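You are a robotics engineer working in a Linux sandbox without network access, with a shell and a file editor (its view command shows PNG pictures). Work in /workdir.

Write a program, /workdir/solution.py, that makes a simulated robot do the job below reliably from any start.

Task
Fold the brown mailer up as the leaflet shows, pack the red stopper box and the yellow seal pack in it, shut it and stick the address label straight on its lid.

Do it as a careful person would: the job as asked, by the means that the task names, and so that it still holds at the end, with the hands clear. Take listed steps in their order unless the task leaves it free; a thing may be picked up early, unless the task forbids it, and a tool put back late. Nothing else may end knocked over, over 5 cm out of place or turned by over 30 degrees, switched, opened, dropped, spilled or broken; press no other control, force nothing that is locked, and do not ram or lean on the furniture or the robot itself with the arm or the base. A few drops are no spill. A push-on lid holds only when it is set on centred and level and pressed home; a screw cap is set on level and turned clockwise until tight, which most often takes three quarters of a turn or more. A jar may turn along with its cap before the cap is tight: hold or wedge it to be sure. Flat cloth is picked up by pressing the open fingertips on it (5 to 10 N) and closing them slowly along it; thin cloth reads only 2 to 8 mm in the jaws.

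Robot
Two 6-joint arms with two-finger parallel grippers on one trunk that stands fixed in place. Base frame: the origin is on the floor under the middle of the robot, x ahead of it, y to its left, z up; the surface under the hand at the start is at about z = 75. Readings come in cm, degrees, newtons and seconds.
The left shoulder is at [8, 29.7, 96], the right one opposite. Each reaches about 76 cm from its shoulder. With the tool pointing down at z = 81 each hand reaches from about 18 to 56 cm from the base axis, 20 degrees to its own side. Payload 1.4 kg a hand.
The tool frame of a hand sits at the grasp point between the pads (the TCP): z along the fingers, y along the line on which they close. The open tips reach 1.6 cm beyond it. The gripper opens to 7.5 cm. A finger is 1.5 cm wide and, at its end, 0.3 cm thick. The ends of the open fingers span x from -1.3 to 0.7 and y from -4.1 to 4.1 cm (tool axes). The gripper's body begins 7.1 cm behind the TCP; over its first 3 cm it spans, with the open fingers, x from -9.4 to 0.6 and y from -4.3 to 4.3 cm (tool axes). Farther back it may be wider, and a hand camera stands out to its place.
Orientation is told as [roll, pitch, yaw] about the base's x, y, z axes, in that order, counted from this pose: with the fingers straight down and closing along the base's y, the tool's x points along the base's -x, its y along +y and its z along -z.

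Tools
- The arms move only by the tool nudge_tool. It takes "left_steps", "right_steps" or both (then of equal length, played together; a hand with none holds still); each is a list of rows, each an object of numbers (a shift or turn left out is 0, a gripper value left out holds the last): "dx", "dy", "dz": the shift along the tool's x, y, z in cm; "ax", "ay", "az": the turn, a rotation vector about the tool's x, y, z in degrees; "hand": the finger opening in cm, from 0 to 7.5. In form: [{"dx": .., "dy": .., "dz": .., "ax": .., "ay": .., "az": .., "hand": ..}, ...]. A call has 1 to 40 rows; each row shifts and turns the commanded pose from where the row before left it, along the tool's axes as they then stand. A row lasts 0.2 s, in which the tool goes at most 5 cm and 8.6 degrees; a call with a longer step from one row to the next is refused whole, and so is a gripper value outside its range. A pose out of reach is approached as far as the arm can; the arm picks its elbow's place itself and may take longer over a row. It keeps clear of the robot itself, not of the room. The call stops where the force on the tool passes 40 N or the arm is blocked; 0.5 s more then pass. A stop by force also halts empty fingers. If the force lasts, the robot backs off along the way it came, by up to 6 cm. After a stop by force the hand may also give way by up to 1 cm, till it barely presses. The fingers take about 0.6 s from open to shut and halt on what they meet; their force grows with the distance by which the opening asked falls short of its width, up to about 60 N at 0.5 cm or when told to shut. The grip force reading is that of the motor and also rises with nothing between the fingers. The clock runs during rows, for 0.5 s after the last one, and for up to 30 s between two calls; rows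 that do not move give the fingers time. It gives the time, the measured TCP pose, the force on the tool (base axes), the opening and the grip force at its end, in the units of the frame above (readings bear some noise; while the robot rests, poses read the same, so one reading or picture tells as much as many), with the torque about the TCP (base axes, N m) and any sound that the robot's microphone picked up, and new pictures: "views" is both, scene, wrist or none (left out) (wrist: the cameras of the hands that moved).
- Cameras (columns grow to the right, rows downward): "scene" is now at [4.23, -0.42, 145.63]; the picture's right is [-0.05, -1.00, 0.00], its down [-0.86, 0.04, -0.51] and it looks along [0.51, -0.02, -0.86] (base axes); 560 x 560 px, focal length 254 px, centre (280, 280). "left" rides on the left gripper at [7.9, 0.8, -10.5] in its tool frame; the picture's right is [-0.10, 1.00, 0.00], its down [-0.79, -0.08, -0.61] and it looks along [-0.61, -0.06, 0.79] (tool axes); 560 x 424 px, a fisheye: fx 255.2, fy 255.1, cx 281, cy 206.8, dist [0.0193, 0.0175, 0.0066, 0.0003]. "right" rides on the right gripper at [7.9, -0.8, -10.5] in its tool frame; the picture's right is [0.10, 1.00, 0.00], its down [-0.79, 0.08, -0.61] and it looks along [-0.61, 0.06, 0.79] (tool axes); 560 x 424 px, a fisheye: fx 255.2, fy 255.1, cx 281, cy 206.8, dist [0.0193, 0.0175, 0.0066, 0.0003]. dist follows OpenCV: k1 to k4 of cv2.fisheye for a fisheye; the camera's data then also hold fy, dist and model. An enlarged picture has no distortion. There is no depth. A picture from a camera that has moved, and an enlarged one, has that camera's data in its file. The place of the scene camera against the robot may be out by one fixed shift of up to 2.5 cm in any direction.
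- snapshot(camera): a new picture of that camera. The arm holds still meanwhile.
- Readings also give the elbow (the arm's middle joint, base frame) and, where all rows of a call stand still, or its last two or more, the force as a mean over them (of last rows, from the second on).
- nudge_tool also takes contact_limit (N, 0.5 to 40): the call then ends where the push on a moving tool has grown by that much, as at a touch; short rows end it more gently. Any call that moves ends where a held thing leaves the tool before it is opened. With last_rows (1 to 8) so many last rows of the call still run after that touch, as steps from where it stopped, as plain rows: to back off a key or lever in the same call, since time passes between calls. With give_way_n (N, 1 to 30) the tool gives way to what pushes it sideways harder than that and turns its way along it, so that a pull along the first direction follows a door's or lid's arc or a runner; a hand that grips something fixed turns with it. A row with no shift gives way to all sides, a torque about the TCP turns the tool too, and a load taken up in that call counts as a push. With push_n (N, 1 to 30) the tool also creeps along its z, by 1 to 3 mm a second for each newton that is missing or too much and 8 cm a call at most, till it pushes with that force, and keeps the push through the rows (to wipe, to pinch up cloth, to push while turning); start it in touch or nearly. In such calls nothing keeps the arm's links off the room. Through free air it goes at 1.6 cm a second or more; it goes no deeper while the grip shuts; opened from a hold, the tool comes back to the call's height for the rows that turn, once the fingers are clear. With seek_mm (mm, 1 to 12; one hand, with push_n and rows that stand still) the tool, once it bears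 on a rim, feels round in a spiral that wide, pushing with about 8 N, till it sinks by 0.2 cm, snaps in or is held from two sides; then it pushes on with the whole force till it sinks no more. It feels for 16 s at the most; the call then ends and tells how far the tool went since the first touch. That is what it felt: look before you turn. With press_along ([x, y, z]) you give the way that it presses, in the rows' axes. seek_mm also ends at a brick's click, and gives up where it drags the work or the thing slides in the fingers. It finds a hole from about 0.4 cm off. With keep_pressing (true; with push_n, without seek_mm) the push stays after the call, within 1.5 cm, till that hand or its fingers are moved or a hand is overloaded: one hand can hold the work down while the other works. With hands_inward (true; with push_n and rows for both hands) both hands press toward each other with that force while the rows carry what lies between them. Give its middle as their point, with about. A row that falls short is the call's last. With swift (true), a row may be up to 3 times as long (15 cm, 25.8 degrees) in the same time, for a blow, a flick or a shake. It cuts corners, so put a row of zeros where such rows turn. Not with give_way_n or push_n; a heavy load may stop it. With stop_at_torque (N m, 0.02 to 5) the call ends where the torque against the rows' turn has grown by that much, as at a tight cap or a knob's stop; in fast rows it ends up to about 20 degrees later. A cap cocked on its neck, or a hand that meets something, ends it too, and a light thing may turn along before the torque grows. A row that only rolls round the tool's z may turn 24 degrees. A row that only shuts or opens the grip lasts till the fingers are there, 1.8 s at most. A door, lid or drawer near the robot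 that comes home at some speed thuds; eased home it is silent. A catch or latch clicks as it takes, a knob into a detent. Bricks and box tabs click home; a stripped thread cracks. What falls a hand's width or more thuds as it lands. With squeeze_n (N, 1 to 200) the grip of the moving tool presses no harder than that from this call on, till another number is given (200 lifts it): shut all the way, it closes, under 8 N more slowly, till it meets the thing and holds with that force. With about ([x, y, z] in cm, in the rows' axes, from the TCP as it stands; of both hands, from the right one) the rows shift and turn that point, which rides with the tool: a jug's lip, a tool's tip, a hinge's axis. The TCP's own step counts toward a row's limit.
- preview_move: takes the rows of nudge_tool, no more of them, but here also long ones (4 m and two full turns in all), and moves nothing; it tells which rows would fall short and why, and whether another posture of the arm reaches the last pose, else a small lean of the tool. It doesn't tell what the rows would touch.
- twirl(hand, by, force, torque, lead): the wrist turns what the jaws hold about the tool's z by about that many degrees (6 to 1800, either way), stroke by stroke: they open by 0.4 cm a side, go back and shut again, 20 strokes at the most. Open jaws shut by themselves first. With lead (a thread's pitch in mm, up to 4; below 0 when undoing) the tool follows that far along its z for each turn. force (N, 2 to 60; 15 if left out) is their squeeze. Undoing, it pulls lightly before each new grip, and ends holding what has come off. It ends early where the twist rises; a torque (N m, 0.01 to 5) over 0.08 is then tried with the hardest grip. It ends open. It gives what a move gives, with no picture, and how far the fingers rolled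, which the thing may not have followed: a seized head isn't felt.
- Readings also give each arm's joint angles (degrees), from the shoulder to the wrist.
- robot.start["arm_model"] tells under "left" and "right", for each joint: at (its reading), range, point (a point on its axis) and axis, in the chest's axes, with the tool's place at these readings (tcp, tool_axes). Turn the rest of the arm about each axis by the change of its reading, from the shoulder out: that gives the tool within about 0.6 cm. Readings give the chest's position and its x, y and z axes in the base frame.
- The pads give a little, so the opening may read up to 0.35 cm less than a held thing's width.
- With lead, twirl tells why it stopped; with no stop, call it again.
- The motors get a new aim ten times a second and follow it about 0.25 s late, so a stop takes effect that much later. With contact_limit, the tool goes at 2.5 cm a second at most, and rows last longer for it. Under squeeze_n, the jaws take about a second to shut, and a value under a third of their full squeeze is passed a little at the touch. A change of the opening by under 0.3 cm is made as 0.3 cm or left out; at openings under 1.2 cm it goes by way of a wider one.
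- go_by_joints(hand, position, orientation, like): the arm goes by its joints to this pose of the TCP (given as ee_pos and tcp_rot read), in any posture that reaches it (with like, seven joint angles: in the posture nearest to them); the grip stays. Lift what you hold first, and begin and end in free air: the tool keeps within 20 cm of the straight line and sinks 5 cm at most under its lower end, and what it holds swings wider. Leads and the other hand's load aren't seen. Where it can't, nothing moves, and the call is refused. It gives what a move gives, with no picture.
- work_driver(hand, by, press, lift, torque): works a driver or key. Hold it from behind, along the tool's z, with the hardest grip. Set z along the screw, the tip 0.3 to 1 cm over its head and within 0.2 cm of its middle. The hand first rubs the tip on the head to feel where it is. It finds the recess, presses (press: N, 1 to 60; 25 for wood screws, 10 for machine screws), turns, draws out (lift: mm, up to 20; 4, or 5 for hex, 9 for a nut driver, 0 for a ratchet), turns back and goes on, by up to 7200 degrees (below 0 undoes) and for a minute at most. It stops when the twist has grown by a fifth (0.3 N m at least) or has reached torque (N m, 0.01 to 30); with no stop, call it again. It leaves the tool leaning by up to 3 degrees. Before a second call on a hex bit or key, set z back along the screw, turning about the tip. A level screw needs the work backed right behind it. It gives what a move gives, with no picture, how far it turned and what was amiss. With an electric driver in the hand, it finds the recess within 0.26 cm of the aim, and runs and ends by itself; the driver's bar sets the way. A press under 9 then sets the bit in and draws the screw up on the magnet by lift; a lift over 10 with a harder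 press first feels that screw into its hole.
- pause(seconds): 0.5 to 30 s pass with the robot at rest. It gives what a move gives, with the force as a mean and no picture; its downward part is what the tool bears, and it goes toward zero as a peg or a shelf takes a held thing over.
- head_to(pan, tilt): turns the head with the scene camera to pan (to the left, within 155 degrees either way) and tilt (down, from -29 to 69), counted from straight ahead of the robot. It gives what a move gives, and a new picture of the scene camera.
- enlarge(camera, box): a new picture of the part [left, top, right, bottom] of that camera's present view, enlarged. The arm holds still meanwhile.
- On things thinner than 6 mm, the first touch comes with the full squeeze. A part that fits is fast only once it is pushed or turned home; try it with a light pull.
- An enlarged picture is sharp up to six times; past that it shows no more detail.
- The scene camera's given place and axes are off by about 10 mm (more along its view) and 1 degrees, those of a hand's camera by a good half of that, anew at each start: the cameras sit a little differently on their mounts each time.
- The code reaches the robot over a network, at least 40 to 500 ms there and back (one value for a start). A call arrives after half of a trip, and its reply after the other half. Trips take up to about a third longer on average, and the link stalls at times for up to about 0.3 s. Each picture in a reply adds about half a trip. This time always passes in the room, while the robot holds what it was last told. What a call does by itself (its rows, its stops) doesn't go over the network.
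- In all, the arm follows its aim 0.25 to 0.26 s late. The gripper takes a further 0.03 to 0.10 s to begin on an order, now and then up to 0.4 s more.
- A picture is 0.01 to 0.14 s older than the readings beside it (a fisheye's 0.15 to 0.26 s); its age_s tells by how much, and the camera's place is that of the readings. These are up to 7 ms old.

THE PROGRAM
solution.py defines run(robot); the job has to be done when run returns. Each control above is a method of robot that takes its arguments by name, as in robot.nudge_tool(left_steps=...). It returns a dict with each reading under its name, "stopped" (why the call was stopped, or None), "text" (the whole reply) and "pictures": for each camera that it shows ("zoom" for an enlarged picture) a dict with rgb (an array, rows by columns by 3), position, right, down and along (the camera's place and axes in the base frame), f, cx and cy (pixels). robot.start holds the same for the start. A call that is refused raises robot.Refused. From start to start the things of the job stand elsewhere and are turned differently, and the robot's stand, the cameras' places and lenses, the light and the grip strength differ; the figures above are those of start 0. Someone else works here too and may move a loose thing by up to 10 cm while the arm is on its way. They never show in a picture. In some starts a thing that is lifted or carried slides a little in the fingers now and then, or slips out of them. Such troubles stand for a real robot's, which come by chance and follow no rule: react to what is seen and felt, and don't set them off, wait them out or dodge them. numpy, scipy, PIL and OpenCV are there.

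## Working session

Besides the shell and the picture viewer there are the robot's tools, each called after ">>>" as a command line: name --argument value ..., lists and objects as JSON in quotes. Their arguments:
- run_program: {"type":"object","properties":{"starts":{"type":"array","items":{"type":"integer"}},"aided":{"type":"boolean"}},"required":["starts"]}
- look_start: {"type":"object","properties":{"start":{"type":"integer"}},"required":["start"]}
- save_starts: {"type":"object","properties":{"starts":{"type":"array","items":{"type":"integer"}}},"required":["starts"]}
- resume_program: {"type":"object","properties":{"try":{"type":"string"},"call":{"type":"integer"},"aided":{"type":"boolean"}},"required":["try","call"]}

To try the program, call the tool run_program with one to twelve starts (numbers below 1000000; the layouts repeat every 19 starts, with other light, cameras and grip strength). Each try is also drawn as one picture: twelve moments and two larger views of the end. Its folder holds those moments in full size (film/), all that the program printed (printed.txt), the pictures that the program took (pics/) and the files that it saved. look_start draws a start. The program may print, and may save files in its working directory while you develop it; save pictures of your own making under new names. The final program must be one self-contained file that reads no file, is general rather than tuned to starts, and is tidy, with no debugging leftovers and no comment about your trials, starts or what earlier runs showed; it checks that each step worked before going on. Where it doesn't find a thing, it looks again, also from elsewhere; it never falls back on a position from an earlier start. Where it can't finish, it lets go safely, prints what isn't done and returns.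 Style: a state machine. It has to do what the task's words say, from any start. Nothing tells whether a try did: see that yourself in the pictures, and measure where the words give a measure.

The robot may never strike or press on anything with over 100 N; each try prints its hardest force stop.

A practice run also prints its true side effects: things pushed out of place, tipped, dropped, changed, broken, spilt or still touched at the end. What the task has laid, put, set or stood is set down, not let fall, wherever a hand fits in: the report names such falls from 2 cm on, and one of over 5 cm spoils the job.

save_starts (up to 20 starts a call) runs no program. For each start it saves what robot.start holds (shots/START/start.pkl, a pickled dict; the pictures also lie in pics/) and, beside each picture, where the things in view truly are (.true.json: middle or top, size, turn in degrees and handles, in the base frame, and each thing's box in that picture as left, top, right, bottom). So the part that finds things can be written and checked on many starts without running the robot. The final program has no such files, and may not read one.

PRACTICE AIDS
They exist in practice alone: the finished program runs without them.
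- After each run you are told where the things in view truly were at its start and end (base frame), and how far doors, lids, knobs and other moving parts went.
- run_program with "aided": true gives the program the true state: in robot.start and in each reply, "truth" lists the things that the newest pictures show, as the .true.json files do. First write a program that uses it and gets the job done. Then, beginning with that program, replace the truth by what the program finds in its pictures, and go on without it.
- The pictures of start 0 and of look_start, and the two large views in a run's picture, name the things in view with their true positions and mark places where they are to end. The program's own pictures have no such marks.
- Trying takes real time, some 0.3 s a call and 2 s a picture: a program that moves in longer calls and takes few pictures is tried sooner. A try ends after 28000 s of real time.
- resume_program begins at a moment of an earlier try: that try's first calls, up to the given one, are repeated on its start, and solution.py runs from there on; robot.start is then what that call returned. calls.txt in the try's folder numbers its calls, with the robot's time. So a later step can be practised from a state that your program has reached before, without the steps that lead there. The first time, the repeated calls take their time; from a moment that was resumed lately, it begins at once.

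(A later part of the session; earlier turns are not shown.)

```bash
cd /workdir/dev; cat fin/b_shape.py fin/c_arms.py
```

```text
NAMES = list(PANELS)
CHAINS = {"base": []}
for _name in NAMES[1:]:
    CHAINS[_name] = CHAINS[PANELS[_name][0]] + [_name]


def panel_map(scale=10):
    """Which panel lies at each place of the flat blank."""
    labels = np.full((80 * scale, 80 * scale), -1, np.int8)
    for i, name in enumerate(NAMES):
        cv2.fillPoly(labels, [np.round((PANELS[name][3][:, 1::-1] + 40) * scale).astype(np.int32)], i)
    return labels


def rim_samples(step=0.6):
    """Points along the panels' outlines: the panel, the place, and the directions along and out of the rim."""
    rows = []
    for i, name in enumerate(NAMES):
        outline = PANELS[name][3]
        for a, b in zip(outline, np.roll(outline, -1, 0)):
            along = unit(b - a)
            out = np.cross(along, EZ) * np.sign(np.cross(along, EZ) @ (a - outline.mean(0)))
            count = max(1, round(np.linalg.norm(b - a) / step))
            rows += [np.r_[i, a + (b - a) * (k + 0.5) / count, along, out] for k in range(count)]
    rows = np.array(rows)
    return rows[:, 0].astype(int), rows[:, 1:4], rows[:, 4:7], rows[:, 7:]


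PANEL_MAP = panel_map()
RIM = rim_samples()


class View:
    """A picture, with the camera's place put right."""

    def __init__(self, picture, fix, arms=None, tint=None):
        R, shift = fix
        self.picture, self.arms = picture, arms
        self.position = R @ np.array(picture["position"]) + shift
        self.axes = R @ np.column_stack([picture["right"], picture["down"], picture["along"]])
        self.f, self.centre = picture["f"], vec(picture["cx"] - 0.5, picture["cy"] - 0.5)
        self.logs = np.log(cv2.GaussianBlur(picture["rgb"].astype(np.float32), (0, 0), 0.8) + 6)
        self.light, hues = self.logs.mean(2), -np.diff(self.logs)
        self.tint = self.tint_of(hues) if tint is None else tint
        self.hues = hues - self.tint[0]
        self.brown = self.hues.sum(2) / self.tint[1]

    def tint_of(self, hues):
        """The hue of the gray table, and how much warmer the card is."""
        hues = self.sample(hues, ground((25, -25), (65, 32), 0.5)).reshape(-1, 2)
        warm = hues.sum(1)
        card = warm > np.percentile(warm, 10) + 0.35
        gray = np.median(hues[~card], 0)
        return gray, np.median(warm[card]) - gray.sum() if card.any() else 0.55

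    def scale(self, point):
        """Pixels to the cm at a point."""
        return self.f / ((point - self.position) @ self.axes[:, 2])

    def project(self, points):
        local = (np.asarray(points, float) - self.position) @ self.axes
        if self.picture.get("model") != "fisheye":
            return local[..., :2] / local[..., 2:] * self.f + self.centre
        off_axis = np.linalg.norm(local[..., :2], axis=-1, keepdims=True) + 1e-9
        angle = np.arctan2(off_axis, local[..., 2:])
        angle *= np.polyval([*self.picture["dist"][::-1], 1], angle ** 2)
        return local[..., :2] / off_axis * angle * self.f + self.centre

    def sample(self, image, points):
        pixels = self.project(points).astype(np.float32)
        return cv2.remap(image, pixels[..., 0], pixels[..., 1], cv2.INTER_LINEAR, borderMode=cv2.BORDER_REPLICATE)

    def shows(self, points):
        """Which points lie in the picture and are not hidden by the arms."""
        pixels = self.project(points)
        inside = ((pixels > 4) & (pixels < np.array(self.light.shape[::-1]) - 5)).all(1)
        inside &= points[:, 0] > DECK[0] + 2.5 + (DECK[1] - points[:, 2]) / 7
        inside &= np.linalg.norm(pixels - self.centre, axis=1) < 1.05 * self.f if "dist" in self.picture else True
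        centres, radii = self.arms[0] - self.position, self.arms[1]
        rays = points - self.position
        far = np.linalg.norm(rays, axis=1, keepdims=True)
        depth = rays / far @ centres.T
        hidden = ((centres ** 2).sum(1) - depth ** 2 < radii ** 2) & (depth < far + 1) & (depth > radii + 3)
        return inside & ~hidden.any(1)


class Shape:
    """The mailer in the room: the place and axes of its base and the angle of each crease."""

    def __init__(self, origin, M, angles):
        self.origin, self.M, self.angles = origin, M, dict(angles)
        placed = placements(origin, M, angles)
        self.R = np.array([placed[name][0] for name in NAMES])
        self.t = np.array([placed[name][1] for name in NAMES])

    def bent(self, changes):
        return Shape(self.origin, self.M, {**self.angles, **changes})

    def first_hit(self, eye, points):
        """The first panel on the line of sight to each point (or -1), and how far before the point it lies."""
        start = np.einsum("kji,kj->ki", self.R, eye - self.t)[:, None]
        rays = (points - eye) @ self.R
        share = -start[..., 2] / np.where(np.abs(rays[..., 2]) < 1e-6, 1e-6, rays[..., 2])
        cells = np.clip((start[..., :2] + rays[..., :2] * share[..., None] + 40) * 10 + 0.5, 0, 799).astype(int)
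        hit = PANEL_MAP[cells[..., 0], cells[..., 1]] == np.arange(len(NAMES))[:, None]
        share = np.where(hit, share, 9)
        before = (1 - share.min(0)) * np.linalg.norm(points - eye, axis=1)
        return np.where(hit.any(0), share.argmin(0), -1), before

    def edges(self, view):
        """The rim points that the picture should show: panel, place, direction across, and if on the outline."""
        panel = RIM[0]
        points, along, out = (np.einsum("nij,nj->ni", self.R[panel], x) for x in RIM[1:])
        points, normal = points + self.t[panel], self.R[panel, :, 2]
        across = np.cross(points - view.position, along)
        size = np.linalg.norm(across, axis=1, keepdims=True)
        across *= np.where((across * out).sum(1, keepdims=True) < 0, -1, 1) / size
        next_to, cover = self.first_hit(view.position, points + across * 0.1)
        beside, gap = self.first_hit(view.position, points + across * 0.45)
        outline = beside < 0
        level = (np.abs((self.R[beside, :, 2] * normal).sum(1)) > 0.9) & (np.abs(gap) < 0.6)
        spread = size[:, 0] / np.linalg.norm(points - view.position, axis=1)
        keep = np.where(outline, next_to < 0, ~level & (cover < 0.5) & (gap < 0.5) & bool(self.angles))
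        keep &= (np.arange(len(points)) * 0.618 % 1 < spread) & view.shows(points)
        points = points + across * (outline * np.abs((across * normal).sum(1)) * CARD / 2)[:, None]
        return panel[keep], points[keep], across[keep], outline[keep]

    def levers(self, panel, points, creases):
        """How the points move with a shift (cm) and a turn (degrees) of the whole, and with each crease."""
        moves = [np.broadcast_to(axis, points.shape) for axis in np.eye(3)]
        moves += [np.radians(np.cross(axis, points - self.origin)) for axis in np.eye(3)]
        for name in creases:
            i, (_, point, axis, _) = NAMES.index(name), PANELS[name]
            rides = np.array([name in CHAINS[other] for other in NAMES])[panel, None]
            moves.append(rides * np.radians(np.cross(self.R[i] @ axis, points - self.R[i] @ point - self.t[i])))
        return np.stack(moves, 1)


def evidence(view, points, across, outline, reach):
    """Offsets across the expected edges, and how much the picture looks like such an edge at each."""
    offsets = np.arange(-reach - 0.1, reach + 0.11, 0.05)
    line = points[:, None] + across[:, None] * offsets[:, None]
    brown, light = np.clip(view.sample(view.brown, line), 0, 1.1), view.sample(view.light, line)
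    step = np.clip((brown[:, :-4] - brown[:, 4:]) / 0.5, 0, 1.3) * np.clip(brown[:, :-4] / 0.5, 0, 1)
    shade = np.tanh(np.abs(light[:, :-4] - light[:, 4:]) / 0.25)
    shade *= np.clip(np.minimum(brown[:, :-4], brown[:, 4:]) / 0.3 - 1, 0, 1)
    return offsets[2:-2], np.where(outline[:, None], step, 0.7 * shade)


def support(view, shape, slack=0.15):
    """The sum over the expected edge points of how well the picture meets them, and their number."""
    panel, *edge = shape.edges(view)
    if not len(panel):
        return 0, 0
    return np.minimum(evidence(view, *edge, slack)[1].max(1), 1).sum(), len(panel)


def refine(view, shape, doubt, loose, widths=(0.6, 0.4, 0.25, 0.15, 0.1)):
    """Pull the shape onto the picture's edges.

    doubt tells how far the base may be shifted and turned, loose how far each crease may be off.
    Gives the new shape and the doubt that is left, in the same order.
    """
    prior = 1 / np.square(np.r_[doubt, list(loose.values())] + 1e-4)
    moved, known = np.zeros(len(prior)), np.diag(prior)
    for width in widths:
        panel, points, across, outline = shape.edges(view)
        if len(panel) < 8:
            break
        J = np.einsum("nkj,nj->nk", shape.levers(panel, points, loose), across)
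        offsets, met = evidence(view, points, across, outline, 0.2 + 2.5 * width)
        step = np.zeros(len(prior))
        for _ in range(6):
            pull = met ** 3 * np.exp(-0.5 * ((offsets - (J @ step)[:, None]) / width) ** 2)
            total = pull.sum(1) + 1e-9
            weight = total / (total + 0.8) / (0.25 + width) ** 2
            known = J.T * weight @ J + np.diag(prior)
            step = np.linalg.solve(known, J.T @ (weight * (pull @ offsets) / total) - prior * moved)
        moved += step
        angles = {name: shape.angles.get(name, 0) + change for name, change in zip(loose, step[6:])}
        shape = Shape(shape.origin + step[:3], from_rotvec(step[3:6]) @ shape.M, {**shape.angles, **angles})
    return shape, np.sqrt(np.diag(np.linalg.inv(known)))


def locate(view, shape, reach, turns):
    """The shift along the table and the turn at which the shape's outline covers the most brown card."""
    cell = 0.5
    half = 36 + reach
    grid = ground(shape.origin[:2] - half, shape.origin[:2] + half, cell)
    brown = view.sample(view.brown, grid)
    field = np.clip(brown * 2.5 - 1.25, -1, 1) * view.shows(grid.reshape(-1, 3)).reshape(brown.shape)
    best, size = (-np.inf, shape), round(72 / cell)
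    for angle in turns:
        turned = Shape(shape.origin, turn(EZ, angle) @ shape.M, shape.angles)
        mask = np.zeros((size, size), np.uint8)
        for name, R, t in zip(NAMES, turned.R, turned.t):
            rays = PANELS[name][3] @ R.T + t - view.position
            shadow = view.position + rays * (TABLE - view.position[2]) / rays[:, 2:] - shape.origin
            cv2.fillPoly(mask, [np.round((shadow[:, 1::-1] + 36) / cell * 8).astype(np.int32)], 1, shift=3)
        template = 2.0 * mask - cv2.dilate(mask, np.ones((11, 11), np.uint8))
        score = cv2.matchTemplate(field.astype(np.float32), template.astype(np.float32), cv2.TM_CCORR)
        shift = vec(*np.unravel_index(score.argmax(), score.shape)) * cell - reach
        worth = score.max() / np.abs(template).sum()
        if worth > best[0]:
            best = worth, Shape(shape.origin + vec(*shift, 0), turned.M, shape.angles)
    return best


def agreement(view, shape):
    met, count = support(view, shape)
    return met - 0.3 * count


def share_met(view, shape):
    met, count = support(view, shape)
    return met / max(count, 30)


def fit(view, shape, ranges, reach=5):
    """The shape that suits the picture best: near the given one, with some creases free within ranges."""
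    steady = {name: 1.5 for name, angle in shape.angles.items() if abs(angle) > 8}
    on_table = (1.5, 1.5, 0, 0, 0, 4)
    unsure = {**steady, **{name: (high - low) / 4 for name, (low, high) in ranges.items()}}
    starts = (shape, locate(view, shape, reach, range(-3 * reach, 3 * reach + 1, 3))[1])
    results = []
    for guess in starts:
        if results and np.linalg.norm(guess.origin - results[0][1].origin) < 0.5:
            break
        guess = Shape(*(lambda s: (s.origin, s.M))(refine(view, guess, on_table, unsure)[0]), shape.angles)
        for name, (low, high) in list(ranges.items()) * min(2, len(ranges)):
            trials = [guess.bent({name: angle}) for angle in np.arange(low, high + 1, 2.5)]
            guess = max(trials, key=lambda s: agreement(view, s) - abs(s.angles[name] - shape.angles.get(name, 0)) / 20)
        guess, doubt = refine(view, guess, on_table, {**steady, **dict.fromkeys(ranges, 4)}, (0.25, 0.15, 0.1))
        results.append((agreement(view, guess), guess, doubt))
    return max(results, key=lambda result: result[0])
def parking(hand):
    return Pose(vec(22, 40 * SIDE[hand], 100), DOWN, 0)


class Arms:
    """The two arms. Poses are true ones: what the motors read is put right by skew and offset."""

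    def __init__(self, robot):
        self.robot, self.now, self.clicks, self.unsure = robot, dict(robot.start), 0, set()
        self.skew = {hand: np.zeros(6) for hand in SIDE}
        self.offset = {hand: np.zeros(3) for hand in SIDE}
        self.told = {hand: self.reading(hand) for hand in SIDE}

    def call(self, name, **arguments):
        try:
            reply = getattr(self.robot, name)(**arguments)
        except self.robot.Refused as refusal:
            raise Trouble(f"the robot refused a call: {refusal}") from refusal
        self.now.update(reply)
        self.clicks += "click" in str(reply.get("heard"))
        return reply

    def reading(self, hand):
        return Pose(np.array(self.now[hand + "_ee_pos"], float), from_rpy(self.now[hand + "_tcp_rot"]))

    def opening(self, hand):
        return self.now[hand + "_opening"]

    def as_true(self, hand, pose, sign=1):
        twist = from_rotvec(sign * self.skew[hand] @ joint_axes(hand, pose))
        return Pose(pose.p + sign * self.offset[hand], twist @ pose.R, pose.opening)

    def as_read(self, hand, pose):
        return self.as_true(hand, pose, -1)

    def pose(self, hand):
        """Where the hand is."""
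        return self.as_true(hand, self.reading(hand))

    def aim(self, hand):
        """Where the hand was last told to be."""
        return opened(self.as_true(hand, self.told[hand]), None)

    def point(self, hand, offset):
        """Where a point that rides with the tool is now."""
        pose = self.pose(hand)
        return pose.p + pose.R @ offset

    def balls(self, hand):
        return pose_balls(hand, opened(self.pose(hand), self.opening(hand)))

    def cover(self):
        """Balls round all that the two arms may hide from a camera."""
        centres, radii = (np.concatenate(part) for part in zip(*map(self.balls, SIDE)))
        return centres, radii + np.where(radii > 3, 1.1, 0.3)

    def reaches(self, hand, pose, joints, body):
        """Whether the arm gets there with that many degrees to spare, and that clear of the robot's body."""
        q, room = joints_for(hand, *self.as_read(hand, pose)[:2])
        return room > joints and own_room(*arm_balls(hand, q, pose.opening or 0), hand) > body

    def rows(self, ways, speed, spin):
        """The rows that lead through the poses, and for each row the pose that it heads for."""
        rows, legs, last = {hand: [] for hand in ways}, [], dict(self.told)
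        for leg, goals in enumerate(zip(*ways.values())):
            steps = {hand: (goal.p - last[hand].p, rotvec(last[hand].R.T @ goal.R)) for hand, goal in zip(ways, goals)}
            count = int(np.ceil(max(max(1, np.linalg.norm(shift) / speed, np.linalg.norm(angle) / spin)
                                    for shift, angle in steps.values())))
            legs += [leg] * count
            for (hand, (shift, angle)), goal in zip(steps.items(), goals):
                for i in range(count):
                    R = last[hand].R @ from_rotvec(angle * i / count)
                    row = dict(zip(("dx", "dy", "dz", "ax", "ay", "az"), (np.r_[shift @ R, angle] / count).tolist()))
                    rows[hand].append(row if goal.opening is None else {**row, "hand": float(goal.opening)})
                last[hand] = goal
        return rows, legs

    def play(self, ways, speed, spin, options):
        length = max(map(len, ways.values()))
        ways = {hand: way + way[-1:] * (length - len(way)) for hand, way in ways.items()}
        rows, legs = self.rows(ways, speed, spin)
        for first in range(0, len(legs), 40):
            steps = {hand + "_steps": rows[hand][first:first + 40] for hand in ways}
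            reply = self.call("nudge_tool", **steps, **options)
            if any("out of reach" in key for key in reply):
                self.told.update({hand: self.reading(hand) for hand in ways})
                self.unsure.update(ways)
                raise Trouble("a pose was out of reach")
            if reply["stopped"]:
                # A stop makes both hands' measured poses their commanded ones.
                meant, self.told = self.told, {hand: self.reading(hand) for hand in SIDE}
                self.unsure.update(SIDE)
                row = re.search(r"row (\d+).*left the tool", reply["stopped"])
                if not row:
                    raise Trouble(reply["stopped"])
                leg = legs[min(first + max(int(row[1]) - 1, 0), len(legs) - 1)]
                rest = {hand: ways[hand][leg:] if hand in ways else [opened(meant[hand], None)] for hand in SIDE}
                return self.play(rest, speed, spin, {})
        self.told.update({hand: way[-1] for hand, way in ways.items()})

    def move(self, ways, speed=3.0):
        """Take each hand through its poses, in rows of at most speed (cm)."""
        ways = {hand: [self.as_read(hand, pose) for pose in way] for hand, way in ways.items()}
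        self.play(ways, speed, min(7, 2 + 2.5 * speed), {})

    def go(self, hand, *way, speed=3.0):
        self.move({hand: way}, speed)

    def grip(self, hand, opening, squeeze=200):
        """Move the fingers only."""
        self.play({hand: [opened(self.told[hand], opening)]}, 1, 1, {"squeeze_n": squeeze})

    def anchor(self, hand):
        """After a stop, give the arm its pose anew in the base frame, so that it is known again."""
        if hand in self.unsure:
            pose = self.told[hand]
            rpy = Rotation.from_matrix(pose.R @ DOWN).as_euler("xyz", degrees=True)
            before = self.reading(hand).p - pose.p
            self.call("go_by_joints", hand=hand, position=pose.p.tolist(), orientation=rpy.tolist(),
                      like=list(self.now[hand + "_joint angles"]))
            note("anchored", hand, before, self.reading(hand).p - pose.p, self.reading(OTHER[hand]).p - self.told[OTHER[hand]].p)
            self.unsure.discard(hand)

    def settle(self, hand, p, rounds=3):
        """Make up for the soft joints until the TCP stands at p. Gives by how much the aim lies off p."""
        for _ in range(rounds):
            error = p - self.pose(hand).p
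            size = np.linalg.norm(error)
            if size < 0.25:
                break
            self.go(hand, shifted(self.aim(hand), 0.9 * error * min(1, 3 / size)), speed=0.6)
        return self.aim(hand).p - p

    def way_to(self, hand, pose, points, want=3.0):
        """Poses that lead through free air to pose, clear of the points and of the other arm."""
        goal, room = joints_for(hand, pose.p, pose.R)
        if room < -6:
            raise Trouble(f"the {hand} hand cannot reach its place")
        start = joints_for(hand, *self.aim(hand)[:2])[0]
        opening = max(self.opening(hand) if pose.opening is None else pose.opening, 0)
        route, tight = Obstacles(hand, points, self.balls(OTHER[hand])).route(start, goal, opening, want)
        note("route", hand, len(route), round(tight, 1)) if tight > 0.3 or len(route) > 2 else 0
        way = []
        for a, b in zip(route, route[1:]):
            for count in itertools.count(max(1, int(np.abs(b - a).max() / 6))):
                leg = [Pose(*chain(hand, q)[2:], pose.opening) for q in np.linspace(a, b, count + 1)]
                if all(np.linalg.norm(m.p - n.p) < 2.95 and np.linalg.norm(rotvec(m.R.T @ n.R)) < 6.8
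                       for m, n in zip(leg, leg[1:])):
                    break
            way += leg[1:]
        return way[:-1] + [pose]
```

```bash
cd /workdir/dev; cat fin/d_plan.py
```

```text
class Side:
    """The mailer's axes as one hand sees them: u toward the lid, w toward that hand's side, and z up."""

    def __init__(self, hand, origin, M):
        self.hand, self.sign, self.origin, self.M = hand, SIDE[hand], origin, M

    @classmethod
    def of(cls, hand, place):
        return cls(hand, vec(place[0], place[1], TABLE), turn(EZ, place[2]))

    def along(self, u, w, z):
        return self.M @ vec(u, self.sign * w, z)

    def at(self, u, w, z):
        return self.origin + self.along(u, w, z)

    def local(self, p):
        return (p - self.origin) @ self.M * vec(1, self.sign, 1)

    def tool(self, yaw=0, out=0, back=0, swing=0):
        """Tool axes: turned by yaw, with the hand leaning out to its side and back toward the robot."""
        s = self.sign
        return self.M @ turn(EX, -s * out) @ turn(EY, -back) @ turn(EX, -s * swing) @ turn(EZ, -s * yaw) @ DOWN

    def finger(self, which, opening):
        """A fingertip in tool axes: -1 is the inner or near finger, 1 the outer or far one, 0 the middle."""
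        return TIP + vec(0, self.sign * which * opening / 2, 0)

    def tip(self, spot, lean, opening=0, finger=0, force=None):
        """The pose that has a fingertip at spot and, if a force is given, pushes there with it."""
        point, R = self.at(*spot), self.tool(*lean)
        pose = Pose(point - R @ self.finger(finger, opening), R, opening)
        return pose if force is None else pushing(self.hand, pose, self.along(*force), point)


def put(points, place):
    """Points given in the mailer's axes, in the room."""
    return points @ turn(EZ, place[2]).T + vec(place[0], place[1], TABLE)


def carried(pose, start, goal):
    """The pose of a hand that holds the mailer, once that has gone from one place to another."""
    return shifted(swung(pose, vec(*start[:2], 0), turn(EZ, goal[2] - start[2])), vec(*(goal - start)[:2], 0))


def between(start, goal):
    count = max(np.linalg.norm((goal - start)[:2]) / 2.5, abs(goal[2] - start[2]) / 6)
    return np.linspace(start, goal, int(count) + 2)


def card_points(angles):
    """Points all over the mailer, in its own axes."""
    placed = placements(np.zeros(3), np.eye(3), angles)
    return np.vstack([FILLED[name] @ R.T + t for name, (R, t) in placed.items()])


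def near(place, goal, slack):
    return (np.abs(place - goal) < slack).all()


def sweep(card, places):
    """Points all over the room that the mailer passes on its way through the places."""
    return np.vstack([put(card, place) for a, b in zip(places, places[1:]) for place in between(a, b)])


Need = namedtuple("Need", "hand poses other", defaults=((),))
STATIONS = np.array(list(itertools.product(range(28, 51), range(-10, 19), (0, 5, -5, 10, -10))), float)


ARM_GAP = 0.5


class Room:
    """The table's outline, and points on the things that must stay where they are."""

    def __init__(self, arms, outline, fixed):
        self.arms, self.outline, self.fixed, self.tree = arms, np.float32(outline), fixed, cKDTree(fixed)

    def inside(self, p):
        """How far a point lies within the table's edge."""
        return cv2.pointPolygonTest(self.outline, (float(p[0]), float(p[1])), True)

    def clearance(self, centres, radii=0.0):
        return (self.tree.query(centres, distance_upper_bound=10)[0] - radii).min()

    def takes(self, card, place, margin=2.0):
        """Whether the mailer lies firmly on the table there, clear of the other things."""
        return self.inside(put(vec(3, 0, 0), place)) > 6 and self.clearance(put(card, place)) > margin

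    def admits(self, hand, pose, margin=1.0, joints=4, body=-0.5):
        return self.arms.reaches(hand, pose, joints, body) and self.clearance(*pose_balls(hand, pose)) > margin

    def allows(self, needs, joints=4):
        """Whether each hand can take its poses while the other one stands at the last of its own."""
        for hand, poses, other in needs:
            checks = [(hand, pose) for pose in poses] + [(OTHER[hand], pose) for pose in other]
            if min(joints_for(h, pose.p, pose.R)[1] for h, pose in checks) < joints - 2:
                return False
            if not all(self.admits(h, pose, joints=joints) for h, pose in checks):
                return False
            if other and min(gap(pose_balls(hand, pose), pose_balls(OTHER[hand], other[-1])) for pose in poses) < ARM_GAP:
                return False
        return True

    def station(self, wish, card, needs):
        """The place nearest the wish where the mailer has room and the needs at that place are met."""
        nearest = STATIONS[np.argsort(np.linalg.norm((STATIONS - wish) * (1, 1, 0.5), axis=1), kind="stable")]
        for joints, count in ((6, 60), (3, 1200)):
            for place in nearest[:count]:
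                if self.takes(card, place, 1.5) and self.allows(needs(place), joints):
                    return place
        raise Trouble("found no room to work on the mailer")

    def path(self, card, start, goal, hand, grip):
        """Places through which the hand, gripping the mailer at start, brings it to goal past the fixed things."""
        middle, best = (start + goal) / 2, (-np.inf, None)
        for shift in sorted(itertools.product(range(-8, 9, 2), range(-8, 9, 2), (0,)), key=np.linalg.norm):
            via = middle + shift
            room = self.clearance(sweep(card, [start, via, goal])) if self.admits(hand, carried(grip, start, via)) else -1
            best = max(best, (room, [via, goal]), key=lambda choice: choice[0])
            if room > min(1.4, self.clearance(put(card, start)) - 0.1):
                break
        return best[1]


FLAT = card_points({})[::3]
LOW_CORNER = vec(0.6, 0, 1.6)
NOTCHES = {"wing": (13.75, 11.2, 0.3, 0.95), "back": (6.9, 15.6, 0.7, 0.7),
           "front": (-6.9, 15.6, -0.7, 0.7), "tuck": (25.3, 8.7, 0.57, 0.82)}
FACING = (("back", "front"), ("tuck", "front"), ("wing", "front"), ("wing", "wing"))
PEG_PAIRS = list(dict.fromkeys(((a, s), (b, -s)) for pair in FACING for a, b in (pair, pair[::-1]) for s in (1, -1)))


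def peg_spot(peg, place, out=0.0):
    """Where a fingertip stands in a notch of the flat blank's outline, or that far out of it."""
    (u, v, du, dv), s = NOTCHES[peg[0]], peg[1]
    return put(vec(u + du * out, s * (v + dv * out), 0), place)


def peg_pose(hand, spot):
    """The shut hand with its tip on spot, leaning away from its shoulder no more than its reach needs."""
    away = spot - vec(6, 30 * SIDE[hand], spot[2])
    lean = np.interp(np.linalg.norm(away), (22, 30, 44, 70), (-10, 0, 0, 57))
    R = turn(EZ, heading(away)) @ turn(EY, -lean) @ DOWN
    return Pose(spot - R @ LOW_CORNER, R, 0)


def pegs_fit(room, pair, place, out=0.0):
    poses = {}
    for hand, peg in zip(SIDE, pair):
        spot = peg_spot(peg, place, out)
        poses[hand] = peg_pose(hand, spot)
        if room.inside(spot) < 2 or poses[hand].R[2, 2] > -0.72 or not room.admits(hand, poses[hand], 1.5, 7):
            return False
    return gap(*(pose_balls(*item) for item in poses.items())) > 3.5 and room.takes(FLAT, place, 1.2 if out else 2)


def shoves(room, start, goal):
    """Strokes (a pair of notches and a place) that bring the flat blank from start to goal."""
    def reached(place, pair, target):
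        """How far toward target one stroke gets."""
        last = None
        if pegs_fit(room, pair, place, 2.5):
            for step in between(place, target)[1:]:
                if not pegs_fit(room, pair, step):
                    break
                last = step
        return last

    def finish(place):
        return next(([(pair, goal)] for pair in PEG_PAIRS if np.array_equal(reached(place, pair, goal), goal)), None)

    chance, tree, found = np.random.default_rng(0), [(start, [])], finish(start)
    for attempt in range(1500):
        if found and (len(found) < 3 or attempt > 600):
            break
        place, strokes = min((tree[i] for i in chance.integers(len(tree), size=2)),
                             key=lambda node: abs(node[0][2] - goal[2]) + 35 * len(node[1]))
        pair = PEG_PAIRS[chance.integers(len(PEG_PAIRS))]
        target = vec(chance.uniform(28, 48), chance.uniform(-10, 16), chance.uniform(place[2], goal[2]) + chance.normal(0, 15))
        end = reached(place, pair, target)
        if end is not None and (not found or len(strokes) + 2 < len(found)):
            tree.append((end, strokes + [(pair, end)]))
            last = finish(end)
            found = tree[-1][1] + last if last else found
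    if not found:
        raise Trouble("found no way to square up the blank")
    return found


SIZES = {"yellow seal pack": (9.5, 5.2, 1.8), "red stopper box": (7.5, 5.6, 2.8)}
LABEL = (8.5, 6.0, 0.0)
FEEDER = (12.0, 12.0, 7.5)
Item = namedtuple("Item", "place size")
Grasp = namedtuple("Grasp", "lean back askew roll end")
GRASPS = sorted(itertools.starmap(Grasp, itertools.product(
    (30, 24, 38, 12, 0, -12, 45, 52), (0, 1.5, 3, 4), (0, 12, -12, 22, -22), (0, 10, -10), (0, 180))),
    key=lambda g: abs(g.lean - 30) / 10 + abs(g.askew) / 8 + abs(g.roll) / 4 + g.back / 1.5)
PACKING = [g for g in GRASPS if 22 < g.lean < 42 and g.back == g.roll == 0 and abs(g.askew) < 15]


def corners(size, base=0.0):
    """The corners of a block about the middle of its underside."""
    return np.array(list(itertools.product((-0.5, 0.5), (-0.5, 0.5), (0, 1)))) * size + EZ * base


def item_points(item):
    return block_points(item.place, item.place[2], item.size)


def taking(grasp, place):
    """The open hand round an item that lies at place."""
    M = turn(EZ, place[2] + grasp.end)
    R = M @ turn(EZ, grasp.askew) @ turn(EY, -grasp.lean) @ turn(EX, grasp.roll) @ DOWN
    tip = put(EZ * (0.8 + 3.3 * abs(np.sin(np.radians(grasp.roll)))), place) - grasp.back * M[:, 0]
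    return Pose(tip - R @ TIP, R, 7.5)


def setting(grasp, place, height=0.0):
    """The shut hand that has the item, squared by the jaws, at place and that high over the table."""
    pose = taking(grasp._replace(askew=0, roll=0, end=0), place)
    return opened(shifted(pose, EZ * (height + 3.3 * abs(np.sin(np.radians(grasp.roll))))), 0)


def straddles(pose, item):
    """Whether the open fingers lie on both sides of the item, and cover enough of each."""
    length, width, height = item.size
    grid = np.mgrid[-length / 2:length / 2:0.25, 0:1, 0.1:height:0.25].reshape(3, -1).T
    for s in (1, -1):
        x, y, z = ((put(grid + EY * s * width / 2, item.place) - pose.p) @ pose.R).T
        covered = (z < 1.6) & (x < 0.6) & (x > z - 2.2)
        if covered.sum() < 10 or np.abs(y[covered]).max() > 3.45:
            return False
    return True


def find_grasp(room, item, points, choices, hands=("left",)):
    """The first hand and grasp that take the item without meeting any of the points."""
    tree = cKDTree(points[points[:, 2] > TABLE + 0.7])
    for (joints, body), hand in itertools.product(((5, 0), (2.5, -1.7)), hands):
        for grasp in choices:
            pose = taking(grasp, item.place)
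            if all(room.admits(hand, p, 0.5, joints, body) for p in (pose, shifted(pose, 4 * EZ))):
                centres, radii = pose_balls(hand, pose)
                if (tree.query(centres)[0] - radii).min() > -0.1 and straddles(pose, item):
                    return hand, grasp
    return None


def spare_place(room, item, hand, grasp, busy, points):
    """The nearest place off the busy points where the item can be set down, and later taken for packing."""
    tree, here = cKDTree(busy[:, :2]), item.place[:2]
    spots = sorted(itertools.product(np.arange(25, 68, 1.5), np.arange(14, 50, 1.5)),
                   key=lambda spot: np.linalg.norm(spot - here))
    for margin in (4, 2.5, 1.2):
        for spot in spots:
            if room.inside(spot) < 3 + margin / 2 or tree.query(spot)[0] < margin + 2.5:
                continue
            for yaw in heading(spot - vec(6, 30)) + vec(0, 20, -20, 40, -40):
                there = Item(vec(*spot, yaw), item.size)
                rim = item_points(there)
                if (tree.query(rim[:, :2])[0].min() > margin and room.clearance(rim) > 3
                        and all(room.admits(hand, setting(grasp, there.place, z), 1, 6, 0) for z in (0, 6))
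                        and find_grasp(room, there, points, [Grasp(30, 0, 0, 0, 0)])):
                    return there.place
    return None
```

```bash
cd /workdir/dev; cat fin/f_moves.py
```

```text
# A stroke is a speed (cm a row) and the poses that a hand passes at that speed.
CREASE = 1.6
EAR = 8.5
HINGE = vec(6.25, 0, 7.2)
LID, TUCK = 12.0, 6.56
SEATS = {"yellow seal pack": -3.3, "red stopper box": 3.1}
POSTURES = (((38, 8, 10), (0, 30, 15)), ((33, 12, 10), (-60, 0, 0)), ((40, 10, 12), (90, 25, 0)),
            ((36, 10, 10), (0, 0, 22)), ((30, 4, 12), (0, 20, 0)))


def poses_of(strokes):
    return [pose for _, way in strokes for pose in way]


def arc(radius, angle, behind=0.0):
    """A point on a panel raised by angle, or that far behind its face: how far along the table, and how high."""
    a = np.radians(angle)
    return vec(radius * np.cos(a) + behind * np.sin(a), radius * np.sin(a) - behind * np.cos(a))


def hold_down(side, spot, lean, force):
    """The shut fingertips press on the flat card."""
    above, near, on = (side.tip((*spot, z), lean) for z in (9, 1.5, CARD))
    return [(3, [above, near]), (0.6, [on, side.tip((*spot, CARD), lean, force=(0, 0, -force))])]


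def peg_shove(hand, pair, start, goal):
    """One of two fingertips that stand in notches of the flat blank and take it along over the table."""
    mine, other = pair if hand == "left" else pair[::-1]

    def peg(place, out=0.0, height=0.0, squeeze=0.0, down=0.0, toward=None):
        spot = peg_spot(mine, place, out)
        force = squeeze * unit(peg_spot(other, place, out) - spot) - down * EZ
        if toward is not None:
            force += 2.2 * unit(peg_spot(mine, toward) - spot + 1e-6)
        return pushing(hand, peg_pose(hand, spot + EZ * height), force, spot + EZ * height)

    places = between(start, goal)
    return [(2, [peg(start, 2.5, 5), peg(start, 2.5, 1.3)]),
            (0.6, [peg(start, 2.5, down=5), peg(start, squeeze=3.5, down=5)]),
            (1.2, [peg(b, squeeze=1, down=5.5, toward=2 * b - a) for a, b in zip(places, places[1:])]),
            (1.5, [peg(goal, 1, down=1), peg(goal, 1.5, 2), peg(goal, 1.5, 7)])]


def ear_hold(side, lean):
    return hold_down(side, (EAR, 5.5), (0, 15, lean), 15)


def ear_lift(side, lean, drag=5.0):
    """The outer fingertip comes along the table against a back ear's edge and drags it up."""
    def finger(w, z, out=7, force=None):
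        return side.tip((EAR, w, z), (0, out, lean), 7.5, 1, force)

    rising = [finger(*arc(5.6, a) + (9.48, 0.3), 7 - 0.6 * a, (0, *arc(-drag, a, -1))) for a in range(7, 43, 7)]
    return [(3, [finger(16.4, 9), finger(16.4, 1.3)]),
            (0.5, [finger(16.4, 0, force=(0, 0, -3)), finger(15.1, 0, force=(0, -drag, -3))]),
            (0.6, rising),
            (3, [finger(15.2, 5, -15), finger(17, 6), side.tip((EAR, 17.3, 4), (0, 35, lean))])]


def ear_fold(side, lean):
    """The shut fingertips go under a lifted back ear and lay it over flat, so that it springs back upright."""
    def tip(w, z, out=35, force=None):
        return side.tip((EAR, w, z), (0, out, lean), force=force)

    over = [tip(*arc(4.2, a, 0.3) + (9.48, 0.12), 35 - max(0, a - 110) / 2, (0, *arc(0, a, -1.5)))
            for a in range(20, 171, 15)]
    return [(3, [tip(17.3, 4), tip(16.6, 1.2)]),
            (1, [tip(16, 0.3), tip(13.7, 0.4), *over, *[tip(5.5, 0.8, 5, (0, 0, -3))] * 3]),
            (1.5, [tip(6, 3, 5), tip(9, 5, 10), tip(11, 9, 10)])]


def ear_grip(side, lean=25, wall=0):
    """The hand round an upright back ear, with the back wall at that angle."""
    u, z = arc(4.2, wall, -4.0)
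    return Pose(side.at(6.15 + u, 9.48, z + 0.12), side.tool(0, 0, lean), 0)


def wall_grip(side):
    """The hand round a finished side wall."""
    return side.tip((0, 9.5, 3), (0, 0, 32))


def from_above(pose):
    return [opened(shifted(pose, 6 * EZ), 4), opened(pose, 4)]


def nose_up(side, pose):
    """Where a hand that holds a back ear has lifted the front wall off the table."""
    return swung(pose, side.at(13, 0, 0), turn(side.M @ EY, 12))


def wall_finger(side, u, z, force=None):
    return side.tip((u, 2, z), (90, 0, 45, 20), 7.5, -1, force)


def wall_scoop(side):
    return [(3, [wall_finger(side, -15, 7)]),
            (1, [wall_finger(side, u, z) for u, z in ((-13.5, 1.1), (-11, 1.1), (-9.1, 1.6))])]


def base_hold(side):
    return hold_down(side, (3, 2.5), (25, 20, 8), 20)


def wall_fold(side, start, again=False):
    """The near finger lays the front wall over from start, presses it and lets it spring back."""
    def at(radius, angle, behind, force):
        (u, z), (fu, fz) = arc(radius, angle, behind), arc(0, angle, -force)
        return wall_finger(side, -6.15 - u, z + 0.12, (-fu, 0, fz))

    over = [at(5.5, a, 0.3 + 1.2 * max(0, 1 - a / 75), CREASE * 19 / 5.5) for a in range(30, 136, 15) if a > start - 8]
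    away = [wall_finger(side, u, z) for u, z in ((-1.5, 3), (-5, 5.5), (-8, 8))]
    return [(1, [at(5.5, start, 2.5, 0)] + over if start > 35 else over),
            (0.6, [at(6, 162, 0.3, 25)] * 26 if again else [at(6, 160, 0.3, 20)] * 12),
            (1.5, away + [side.tip((-8, 10, 13), (90, 20, 10), 7.5, -1)])]


def front_ear_fold(side, start):
    """The fingers gather a front ear from start, lay it against the front wall and bring it back square."""
    def pinch(angle, opening=0, radius=3.7, ahead=0, z=3.8):
        pose = side.tip((ahead - 6.15, 9.48 + radius, z), (-90, 0, 0), opening)
        return swung(pose, side.at(-6.15, 9.48, 0), turn(EZ, -side.sign * angle))

    gather = ((6, 2.8, -1.4), (4.5, 3, -1), (3, 3.3, -0.5), (1.5, 3.6, 0), (0, 3.7, 0), (0, 3.7, 0))
    back = [pinch(angle) for angle in (145, 125, 105, 77, 88)]
    return [(3, [pinch(start, 7.5, 2.7, -1.8, 10), pinch(start, 7.5, 2.7, -1.8)]),
            (1, [pinch(start, *step) for step in gather]),
            (1, [pinch(angle) for angle in np.linspace(start, 161, 11)] + [pinch(161)] * 3),
            (1.5, back + [pinch(88, 3), pinch(88, 3, z=9)])]


def back_wall_at(side, grip, start, angle, down=6.0, slide=0.0):
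    """The hand that took a back ear with the wall at start, once it has the wall at angle and the base held down."""
    hinge = side.at(6.15 + slide, 9.48, 0.12)
    pose = swung(shifted(grip, side.along(slide, 0, 0)), hinge, turn(side.M @ -EY, angle - start))
    lever = CREASE * 19 * min(1, angle / 14) / down
    return pushing(side.hand, pose, side.along(1.5 * (slide > 0), 0, -down), hinge - side.along(lever, 0, 0))


def leaned(side, pose, angle):
    """Where a hand that holds the mailer has lifted its other side by angle."""
    return swung(pose, side.at(0, 9.8, 0), turn(side.M @ EX, -side.sign * angle))


def side_scoop(side):
    above, down, under = (side.tip((-0.5, w, z), (0, 40, 15)) for w, z in ((27, 8), (26, 2.5), (22.4, 3)))
    return [(3, [above]), (1.5, [down, under])]


def side_roll(side):
    """The inner finger raises a side flap and turns it over the ears while the outer one keeps the wall upright."""
    rising = ((19.7, 7.4, 42, 2, 0.7, 0.7), (15.8, 10.5, 45, 5, 1.3, 0), (12, 11.3, 45, 6.7, 1.5, -0.5),
              (8.7, 11, 45, 6.7, 1.7, -1))
    way = [side.tip((-0.5, w, z), (0, out, 32), opening, -1, (0, -inward, up)) for w, z, out, opening, inward, up in rising]
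    way += [side.tip((-0.5, 10, z), (0, out, 32), opening, 1, (0, -4, -2))
            for z, out, opening in ((5.2, 45, 6.7), (5, 27, 6.1), (4.4, 8, 5.4))]
    return [(1, way)]


def side_clinch(side):
    """The fingers slide down both faces of the rolled wall and shut on it, low down."""
    down = [side.tip((u, 10, z), (0, 0, back), opening, 1, (0, -2, -3))
            for u, z, back, opening in ((-0.5, 3, 32, 4.8), (1.5, 1.7, 38, 4.6))]
    closing = [side.tip((1.5, 10, 1.9), (0, 0, 38), opening, 1) for opening in (3.5, 2.5, 1.5)]
    return [(0.8, down), (0.5, closing + [side.tip((1.5, 9.5, 1.9), (0, 0, 38))])]


def palm(side, force, opening=0, z=1.2):
    """The gripper's body presses on the top of a side wall."""
    pose = side.tip((1.5, 9.5, z), (0, 0, 38), opening)
    return pushing(side.hand, pose, -force * EZ, pose.p + pose.R @ vec(0.6, 0, -7.1))


def packing_way(grasp, place, v):
    """Poses that bring an item from the left of the open box over its wall, past the lid's wing, to above its seat."""
    return [setting(grasp, vec(*put(vec(u, across, 0), place)[:2], place[2]), height)
            for u, across, height in ((-1.5, 24, 10.7), (-2.6, 20, 10.7), (-2.6, v, 10.7), (0.4, v, 9.2))]


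def slant(angle):
    """The direction that leans from the upright toward the robot by angle, in the mailer's axes."""
    return vec(-np.sin(np.radians(angle)), 0, np.cos(np.radians(angle)))


def wing_grip(side, wing, lid, opening=0, down=0.0, askew=0):
    """The hand round a wing that is folded by wing, with the lid lowered by lid."""
    pose = swung(side.tip((6.25, 12.7, 15), (90, 27, 0), opening), side.at(6.25, 11.7, 0), turn(EZ, side.sign * askew))
    pose = swung(pose, side.at(6.25, 8.7, 0), turn(EZ, side.sign * wing))
    pose = swung(pose, side.at(*HINGE), turn(side.M @ EY, -lid))
    if not down:
        return pose
    return pushing(side.hand, pose, -down * EZ, side.at(6.25 - min(1, lid / 14) * CREASE * 8.7 / down, 8.7, 7.2))


def wing_fold(side, wing, lid):
    """A hand takes its wing, folds it in and lowers the lid with it."""
    around = wing_grip(side, wing, lid, 7, askew=20)
    gather = [wing_grip(side, wing + 20 * share, lid, opening, askew=20 - 20 * share)
              for share, opening in ((0, 5), (0.3, 3), (0.6, 1.5), (1, 0), (1, 0))]
    return [(3, [backed(around, 6), around]),
            (3, gather),
            (1.2, [wing_grip(side, angle, 0, down=1.5) for angle in np.linspace(wing + 20, 95, 7)]),
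            (1.0, [wing_grip(side, 95, angle, down=2.5) for angle in np.linspace(0, 49, 6)])]


LID_TOUCH = vec(0.4, 0, 1.6)


def on_lid(side, lid, force=0.0, gap=0.0):
    """The shut fingertips on the lid's outer face, pushing it down."""
    point = side.at(*HINGE + 8.5 * slant(lid) + (0.15 + gap) * slant(lid - 90) + 2 * EY)
    R = side.tool(0, 40, 0)
    push = force * (slant(lid + 90) - 0.35 * min(1, (90 - lid) / 30) * slant(lid))
    return pushing(side.hand, Pose(point - R @ LID_TOUCH, R, 0), side.along(*push), point)


def bracing(side, push=None, back=0.0, up=0.0):
    """The side of the shut fingers lies behind and on the lid's hinge, against what the other hand pushes."""
    point, R = side.at(6.4 + back, 2, 7.3 + up), side.tool(30, 45, 3)
    pose = Pose(point - R @ vec(0.6, -0.7 * side.sign, -1.4), R, 0)
    return pose if push is None else pushing(side.hand, pose, side.along(-push, 0, -5), point)


def brace(side):
    return [(1.5, [bracing(side, None, 1, 5), bracing(side, None, 1.5, 0.5)]), (0.6, [bracing(side), bracing(side, 1.5)])]


def on_tuck(lid, tuck, along, gap=0.0):
    """A point on the tuck flap, or that far off its outer face, in the mailer's axes."""
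    return HINGE + LID * slant(lid) + along * slant(lid + tuck) - gap * slant(lid + tuck + 90)


def tuck_start(side, lid, tuck):
    """The fingers take the tuck flap from the side and give its crease a first bend."""
    def pinch(lid, tuck, opening=0, force=0.0):
        along, out = side.along(*slant(lid + tuck)), side.along(0, 1, 0)
        R = axes(-0.26 * out - 0.97 * along, 0.97 * out - 0.26 * along)
        p = side.at(*on_tuck(lid, tuck, 5.2) + 3 * EY)
        return pushing(side.hand, Pose(p, R, opening), side.along(*-force * slant(135)), p)

    bend = [pinch(lid + (45 - lid) * x, tuck + (36 - tuck) * x, force=1.5 * min(1, 2 * x)) for x in np.linspace(0, 1, 5)]
    return [(3, [backed(pinch(lid, tuck, 4), 6), pinch(lid, tuck, 4)]),
            (3, [pinch(lid, tuck)] * 4),
            (0.6, bend),
            (1.5, [pinch(45, 18), pinch(45, 18, 2), backed(pinch(45, 18, 2), 6)])]


def tuck_fold(side, lid, tuck):
    """The slanted edge of the shut fingers folds the tuck flap by its free edge, and so leaves the lid where it is."""
    def blade(lid, tuck, gap=0.0, lid_moment=0, share=0):
        lean = max(0, lid + tuck - 118)
        point = side.at(*on_tuck(lid, tuck, TUCK) + gap * slant(45 + lean) + EY)
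        R = side.tool(0, 20, lean)
        across, a = 26 * share / TUCK, np.radians(max(tuck, 1))
        inward = np.clip((across * (TUCK + LID * np.cos(a)) - lid_moment) / (LID * np.sin(a)), 0, 14)
        force = across * slant(lid + tuck + 90) - inward * slant(lid + tuck)
        return pushing(side.hand, Pose(point - R @ vec(-2.6, 0, -0.4), R, 0), side.along(*force), point)

    steps = ((47, 22, 12, 0.35), (48, 32, 15, 0.8), (49, 42, 15, 1), (48, 55, 12, 1), (46, 70, 10, 1), (45, 85, 5, 1),
             (44, 100, 5, 1), (44, 103, 5, 1), (44, 103, 5, 1))
    return [(3, [blade(lid, tuck, 3), blade(lid, tuck, 0.5)]),
            (0.6, [blade(a, t, 0, moment, share) for a, t, moment, share in steps if t > tuck]),
            (1.5, [blade(45, 80), blade(45, 60), blade(45, 45), blade(45, 45, 2)])]


TUCKED, TUCK_PUSH = 118, 5.35


def near_finger(side, point, lean, opening, force=(0, 0, 0), finger=-1):
    return side.tip(point - 1.5 * EY, (90, 0, lean, 25), opening, finger, force)


def tuck_spot(lid, tuck=TUCKED, gap=0.0):
    return on_tuck(lid, tuck, 4.3, 0.15 + gap)


def tuck_under(side, lid, tuck, goal):
    """The near finger pushes the tuck flap under the lid, which it brings to goal."""
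    way = []
    for x in np.linspace(0, 1, 6):
        bent = tuck + (TUCKED - tuck) * x
        force = TUCK_PUSH * x * slant(goal + bent + 90) - 2 * np.sqrt(np.sin(3.14 * x)) * slant(goal + bent)
        way.append(near_finger(side, tuck_spot(lid + (goal - lid) * x, bent), 18 + 14 * x, 5.6, force))
    return [(3, [near_finger(side, tuck_spot(lid, tuck, gap), 18, 5.6) for gap in (4, 1)]), (0.6, way)]


def lid_home(side, start):
    """The far finger presses the lid down from start."""
    def far(lid, radius, lean, opening, force):
        point = HINGE + radius * slant(lid) + 0.15 * slant(lid - 90)
        return near_finger(side, point, lean, opening, force * slant(lid + 90) * (0.5, 1, 1), 1)

    return [(0.5, [far(start + 1, 8, 30, 5, 6), far(start + 2, 8, 18, 6, 6), far(start + 4, 8.3, 10, 7.5, 6)]),
            (0.6, [far(80, 8.6, 8, 7.5, 7), far(90, 9, 5, 7.5, 8)] + [far(90, 9, 5, 7.5, 15)] * 5)]


Held = namedtuple("Held", "axes tip")


def label_pinch(label, azimuth, pitch):
    """The hand round the label's free end, and how it then has the label: its axes in the tool's, and the fingertips."""
    M = turn(EZ, label[2])
    ahead = turn(EZ, azimuth) @ M[:, 0]
    level = axes(ahead, np.cross(EZ, ahead))
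    R, tip = turn(level[:, 0], pitch) @ level, vec(-2.95, -azimuth / 25, 0)
    return Pose(put(tip + EZ * FEEDER[2], label) - R @ TIP, R, 0), Held(level.T @ M, tip)


def label_take(label, pinch):
    ahead, along = unit(pinch.R[:, 2] * (1, 1, 0)), turn(EZ, label[2]) @ EX
    return [(3, [opened(shifted(pinch, -distance * ahead), 4.5) for distance in (4.5, 3)]),
            (1, [opened(pinch, 4.5)]),
            (0.5, [shifted(pinch, 2 * EZ - along)]),
            (1, [shifted(pinch, 6 * EZ - along)])]


def label_over(place, held, pitch, share, lift, opening=0):
    """The hand that has the label over the lid, far end down by pitch, with that share of its length drawn out."""
    length = LABEL[0] / 2 - held.tip[0]
    tip = put(vec(LABEL[0] / 2 - share * length, held.tip[1] - 1.75, 7.5 + lift * length), place)
    R = turn(EZ, place[2]) @ turn(EY, pitch) @ held.axes.T
    return Pose(tip - R @ TIP, R, opening)


def label_shown(place, held):
    """Where the scene camera has the label in view, with the lid behind it."""
    return label_over(place, held, 22, 1.1, 0.8)


def label_lay(place, held):
    """The label's far end meets the lid first, and the rest is rolled onto it."""
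    def at(share, lift, opening=0):
        return label_over(place, held, 35, share, lift, opening)

    return [(1.5, [at(0.82, 0.85)]),
            (0.5, [at(0.82, 0.57), at(0.93, 0.35), at(0.986, 0.14)]),
            (0.5, [at(0.986, 0.18, 1.3)] * 3 + [at(1.39, 0.18, 1.3)]),
            (3, [at(1.53, 1.1, 1.3)])]


def dab(side, u, v, force=6):
    """The shut fingertips press on a spot of the shut lid."""
    near, on = (side.tip((u, v, z), (70, 35, 5)) for z in (8.75, 7.5))
    return [near, on, side.tip((u, v, 7.5), (70, 35, 5), force=(0, 0, -force))]


def sides(place):
    return Side.of("left", place), Side.of("right", place)


def back_ear_needs(hand, lean, place):
    side, other = Side.of(hand, place), Side.of(OTHER[hand], place)
    return [Need(hand, poses_of(ear_lift(side, lean) + ear_fold(side, lean)), poses_of(ear_hold(other, lean))),
            Need(hand, from_above(ear_grip(side)))]


def both_ears_needs(place):
    return [need for hand in SIDE for need in back_ear_needs(hand, 4, place)]


def front_wall_needs(place):
    left, right = sides(place)
    return [Need("right", poses_of(wall_fold(right, 22)), poses_of(base_hold(left))),
            Need("right", poses_of(wall_scoop(right)), [ear_grip(left), nose_up(left, ear_grip(left))]),
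            Need("right", from_above(ear_grip(right)))]


def front_ears_needs(place):
    left, right = sides(place)
    grip = ear_grip(left, -2)
    return [Need("left", poses_of(front_ear_fold(left, 10))[::3], [ear_grip(right)]),
            Need("right", poses_of(front_ear_fold(right, 10))[::3], from_above(grip)),
            Need("right", from_above(ear_grip(right, 5, 37)), [back_wall_at(left, grip, 0, 38)])]


def side_needs(hand, grip, tilt, place):
    side, other = Side.of(hand, place), Side.of(OTHER[hand], place)
    return [Need(hand, poses_of(side_scoop(side)), [leaned(other, grip, tilt)]),
            Need(hand, poses_of(side_roll(side) + side_clinch(side)) + [palm(side, 14)], [grip])]


def left_side_needs(place):
    right = Side.of("right", place)
    return side_needs("left", back_wall_at(right, ear_grip(right, 5, 37), 37, 88, 4), 15, place)


def right_side_needs(place):
    return side_needs("right", wall_grip(Side.of("left", place)), 20, place)


def lid_needs(place):
    left, right = sides(place)
    closing = tuck_start(right, 45, 0) + tuck_fold(right, 45, 12) + tuck_under(right, 44, 50, 44) + lid_home(right, 67)
    return [Need("left", poses_of(wing_fold(left, 0, 0))[::2] + [on_lid(left, lid, 4) for lid in (47, 66)]),
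            Need("right", poses_of(wing_fold(right, 0, 0))[::2]),
            Need("right", poses_of(closing)[::3], poses_of(brace(left))),
            Need("left", [pose for v in SEATS.values() for pose in packing_way(PACKING[0], place, v)[1:]]),
            Need("right", poses_of(label_lay(place, label_pinch(place, 35, 20)[1])), dab(left, 2, -0.5))]
```

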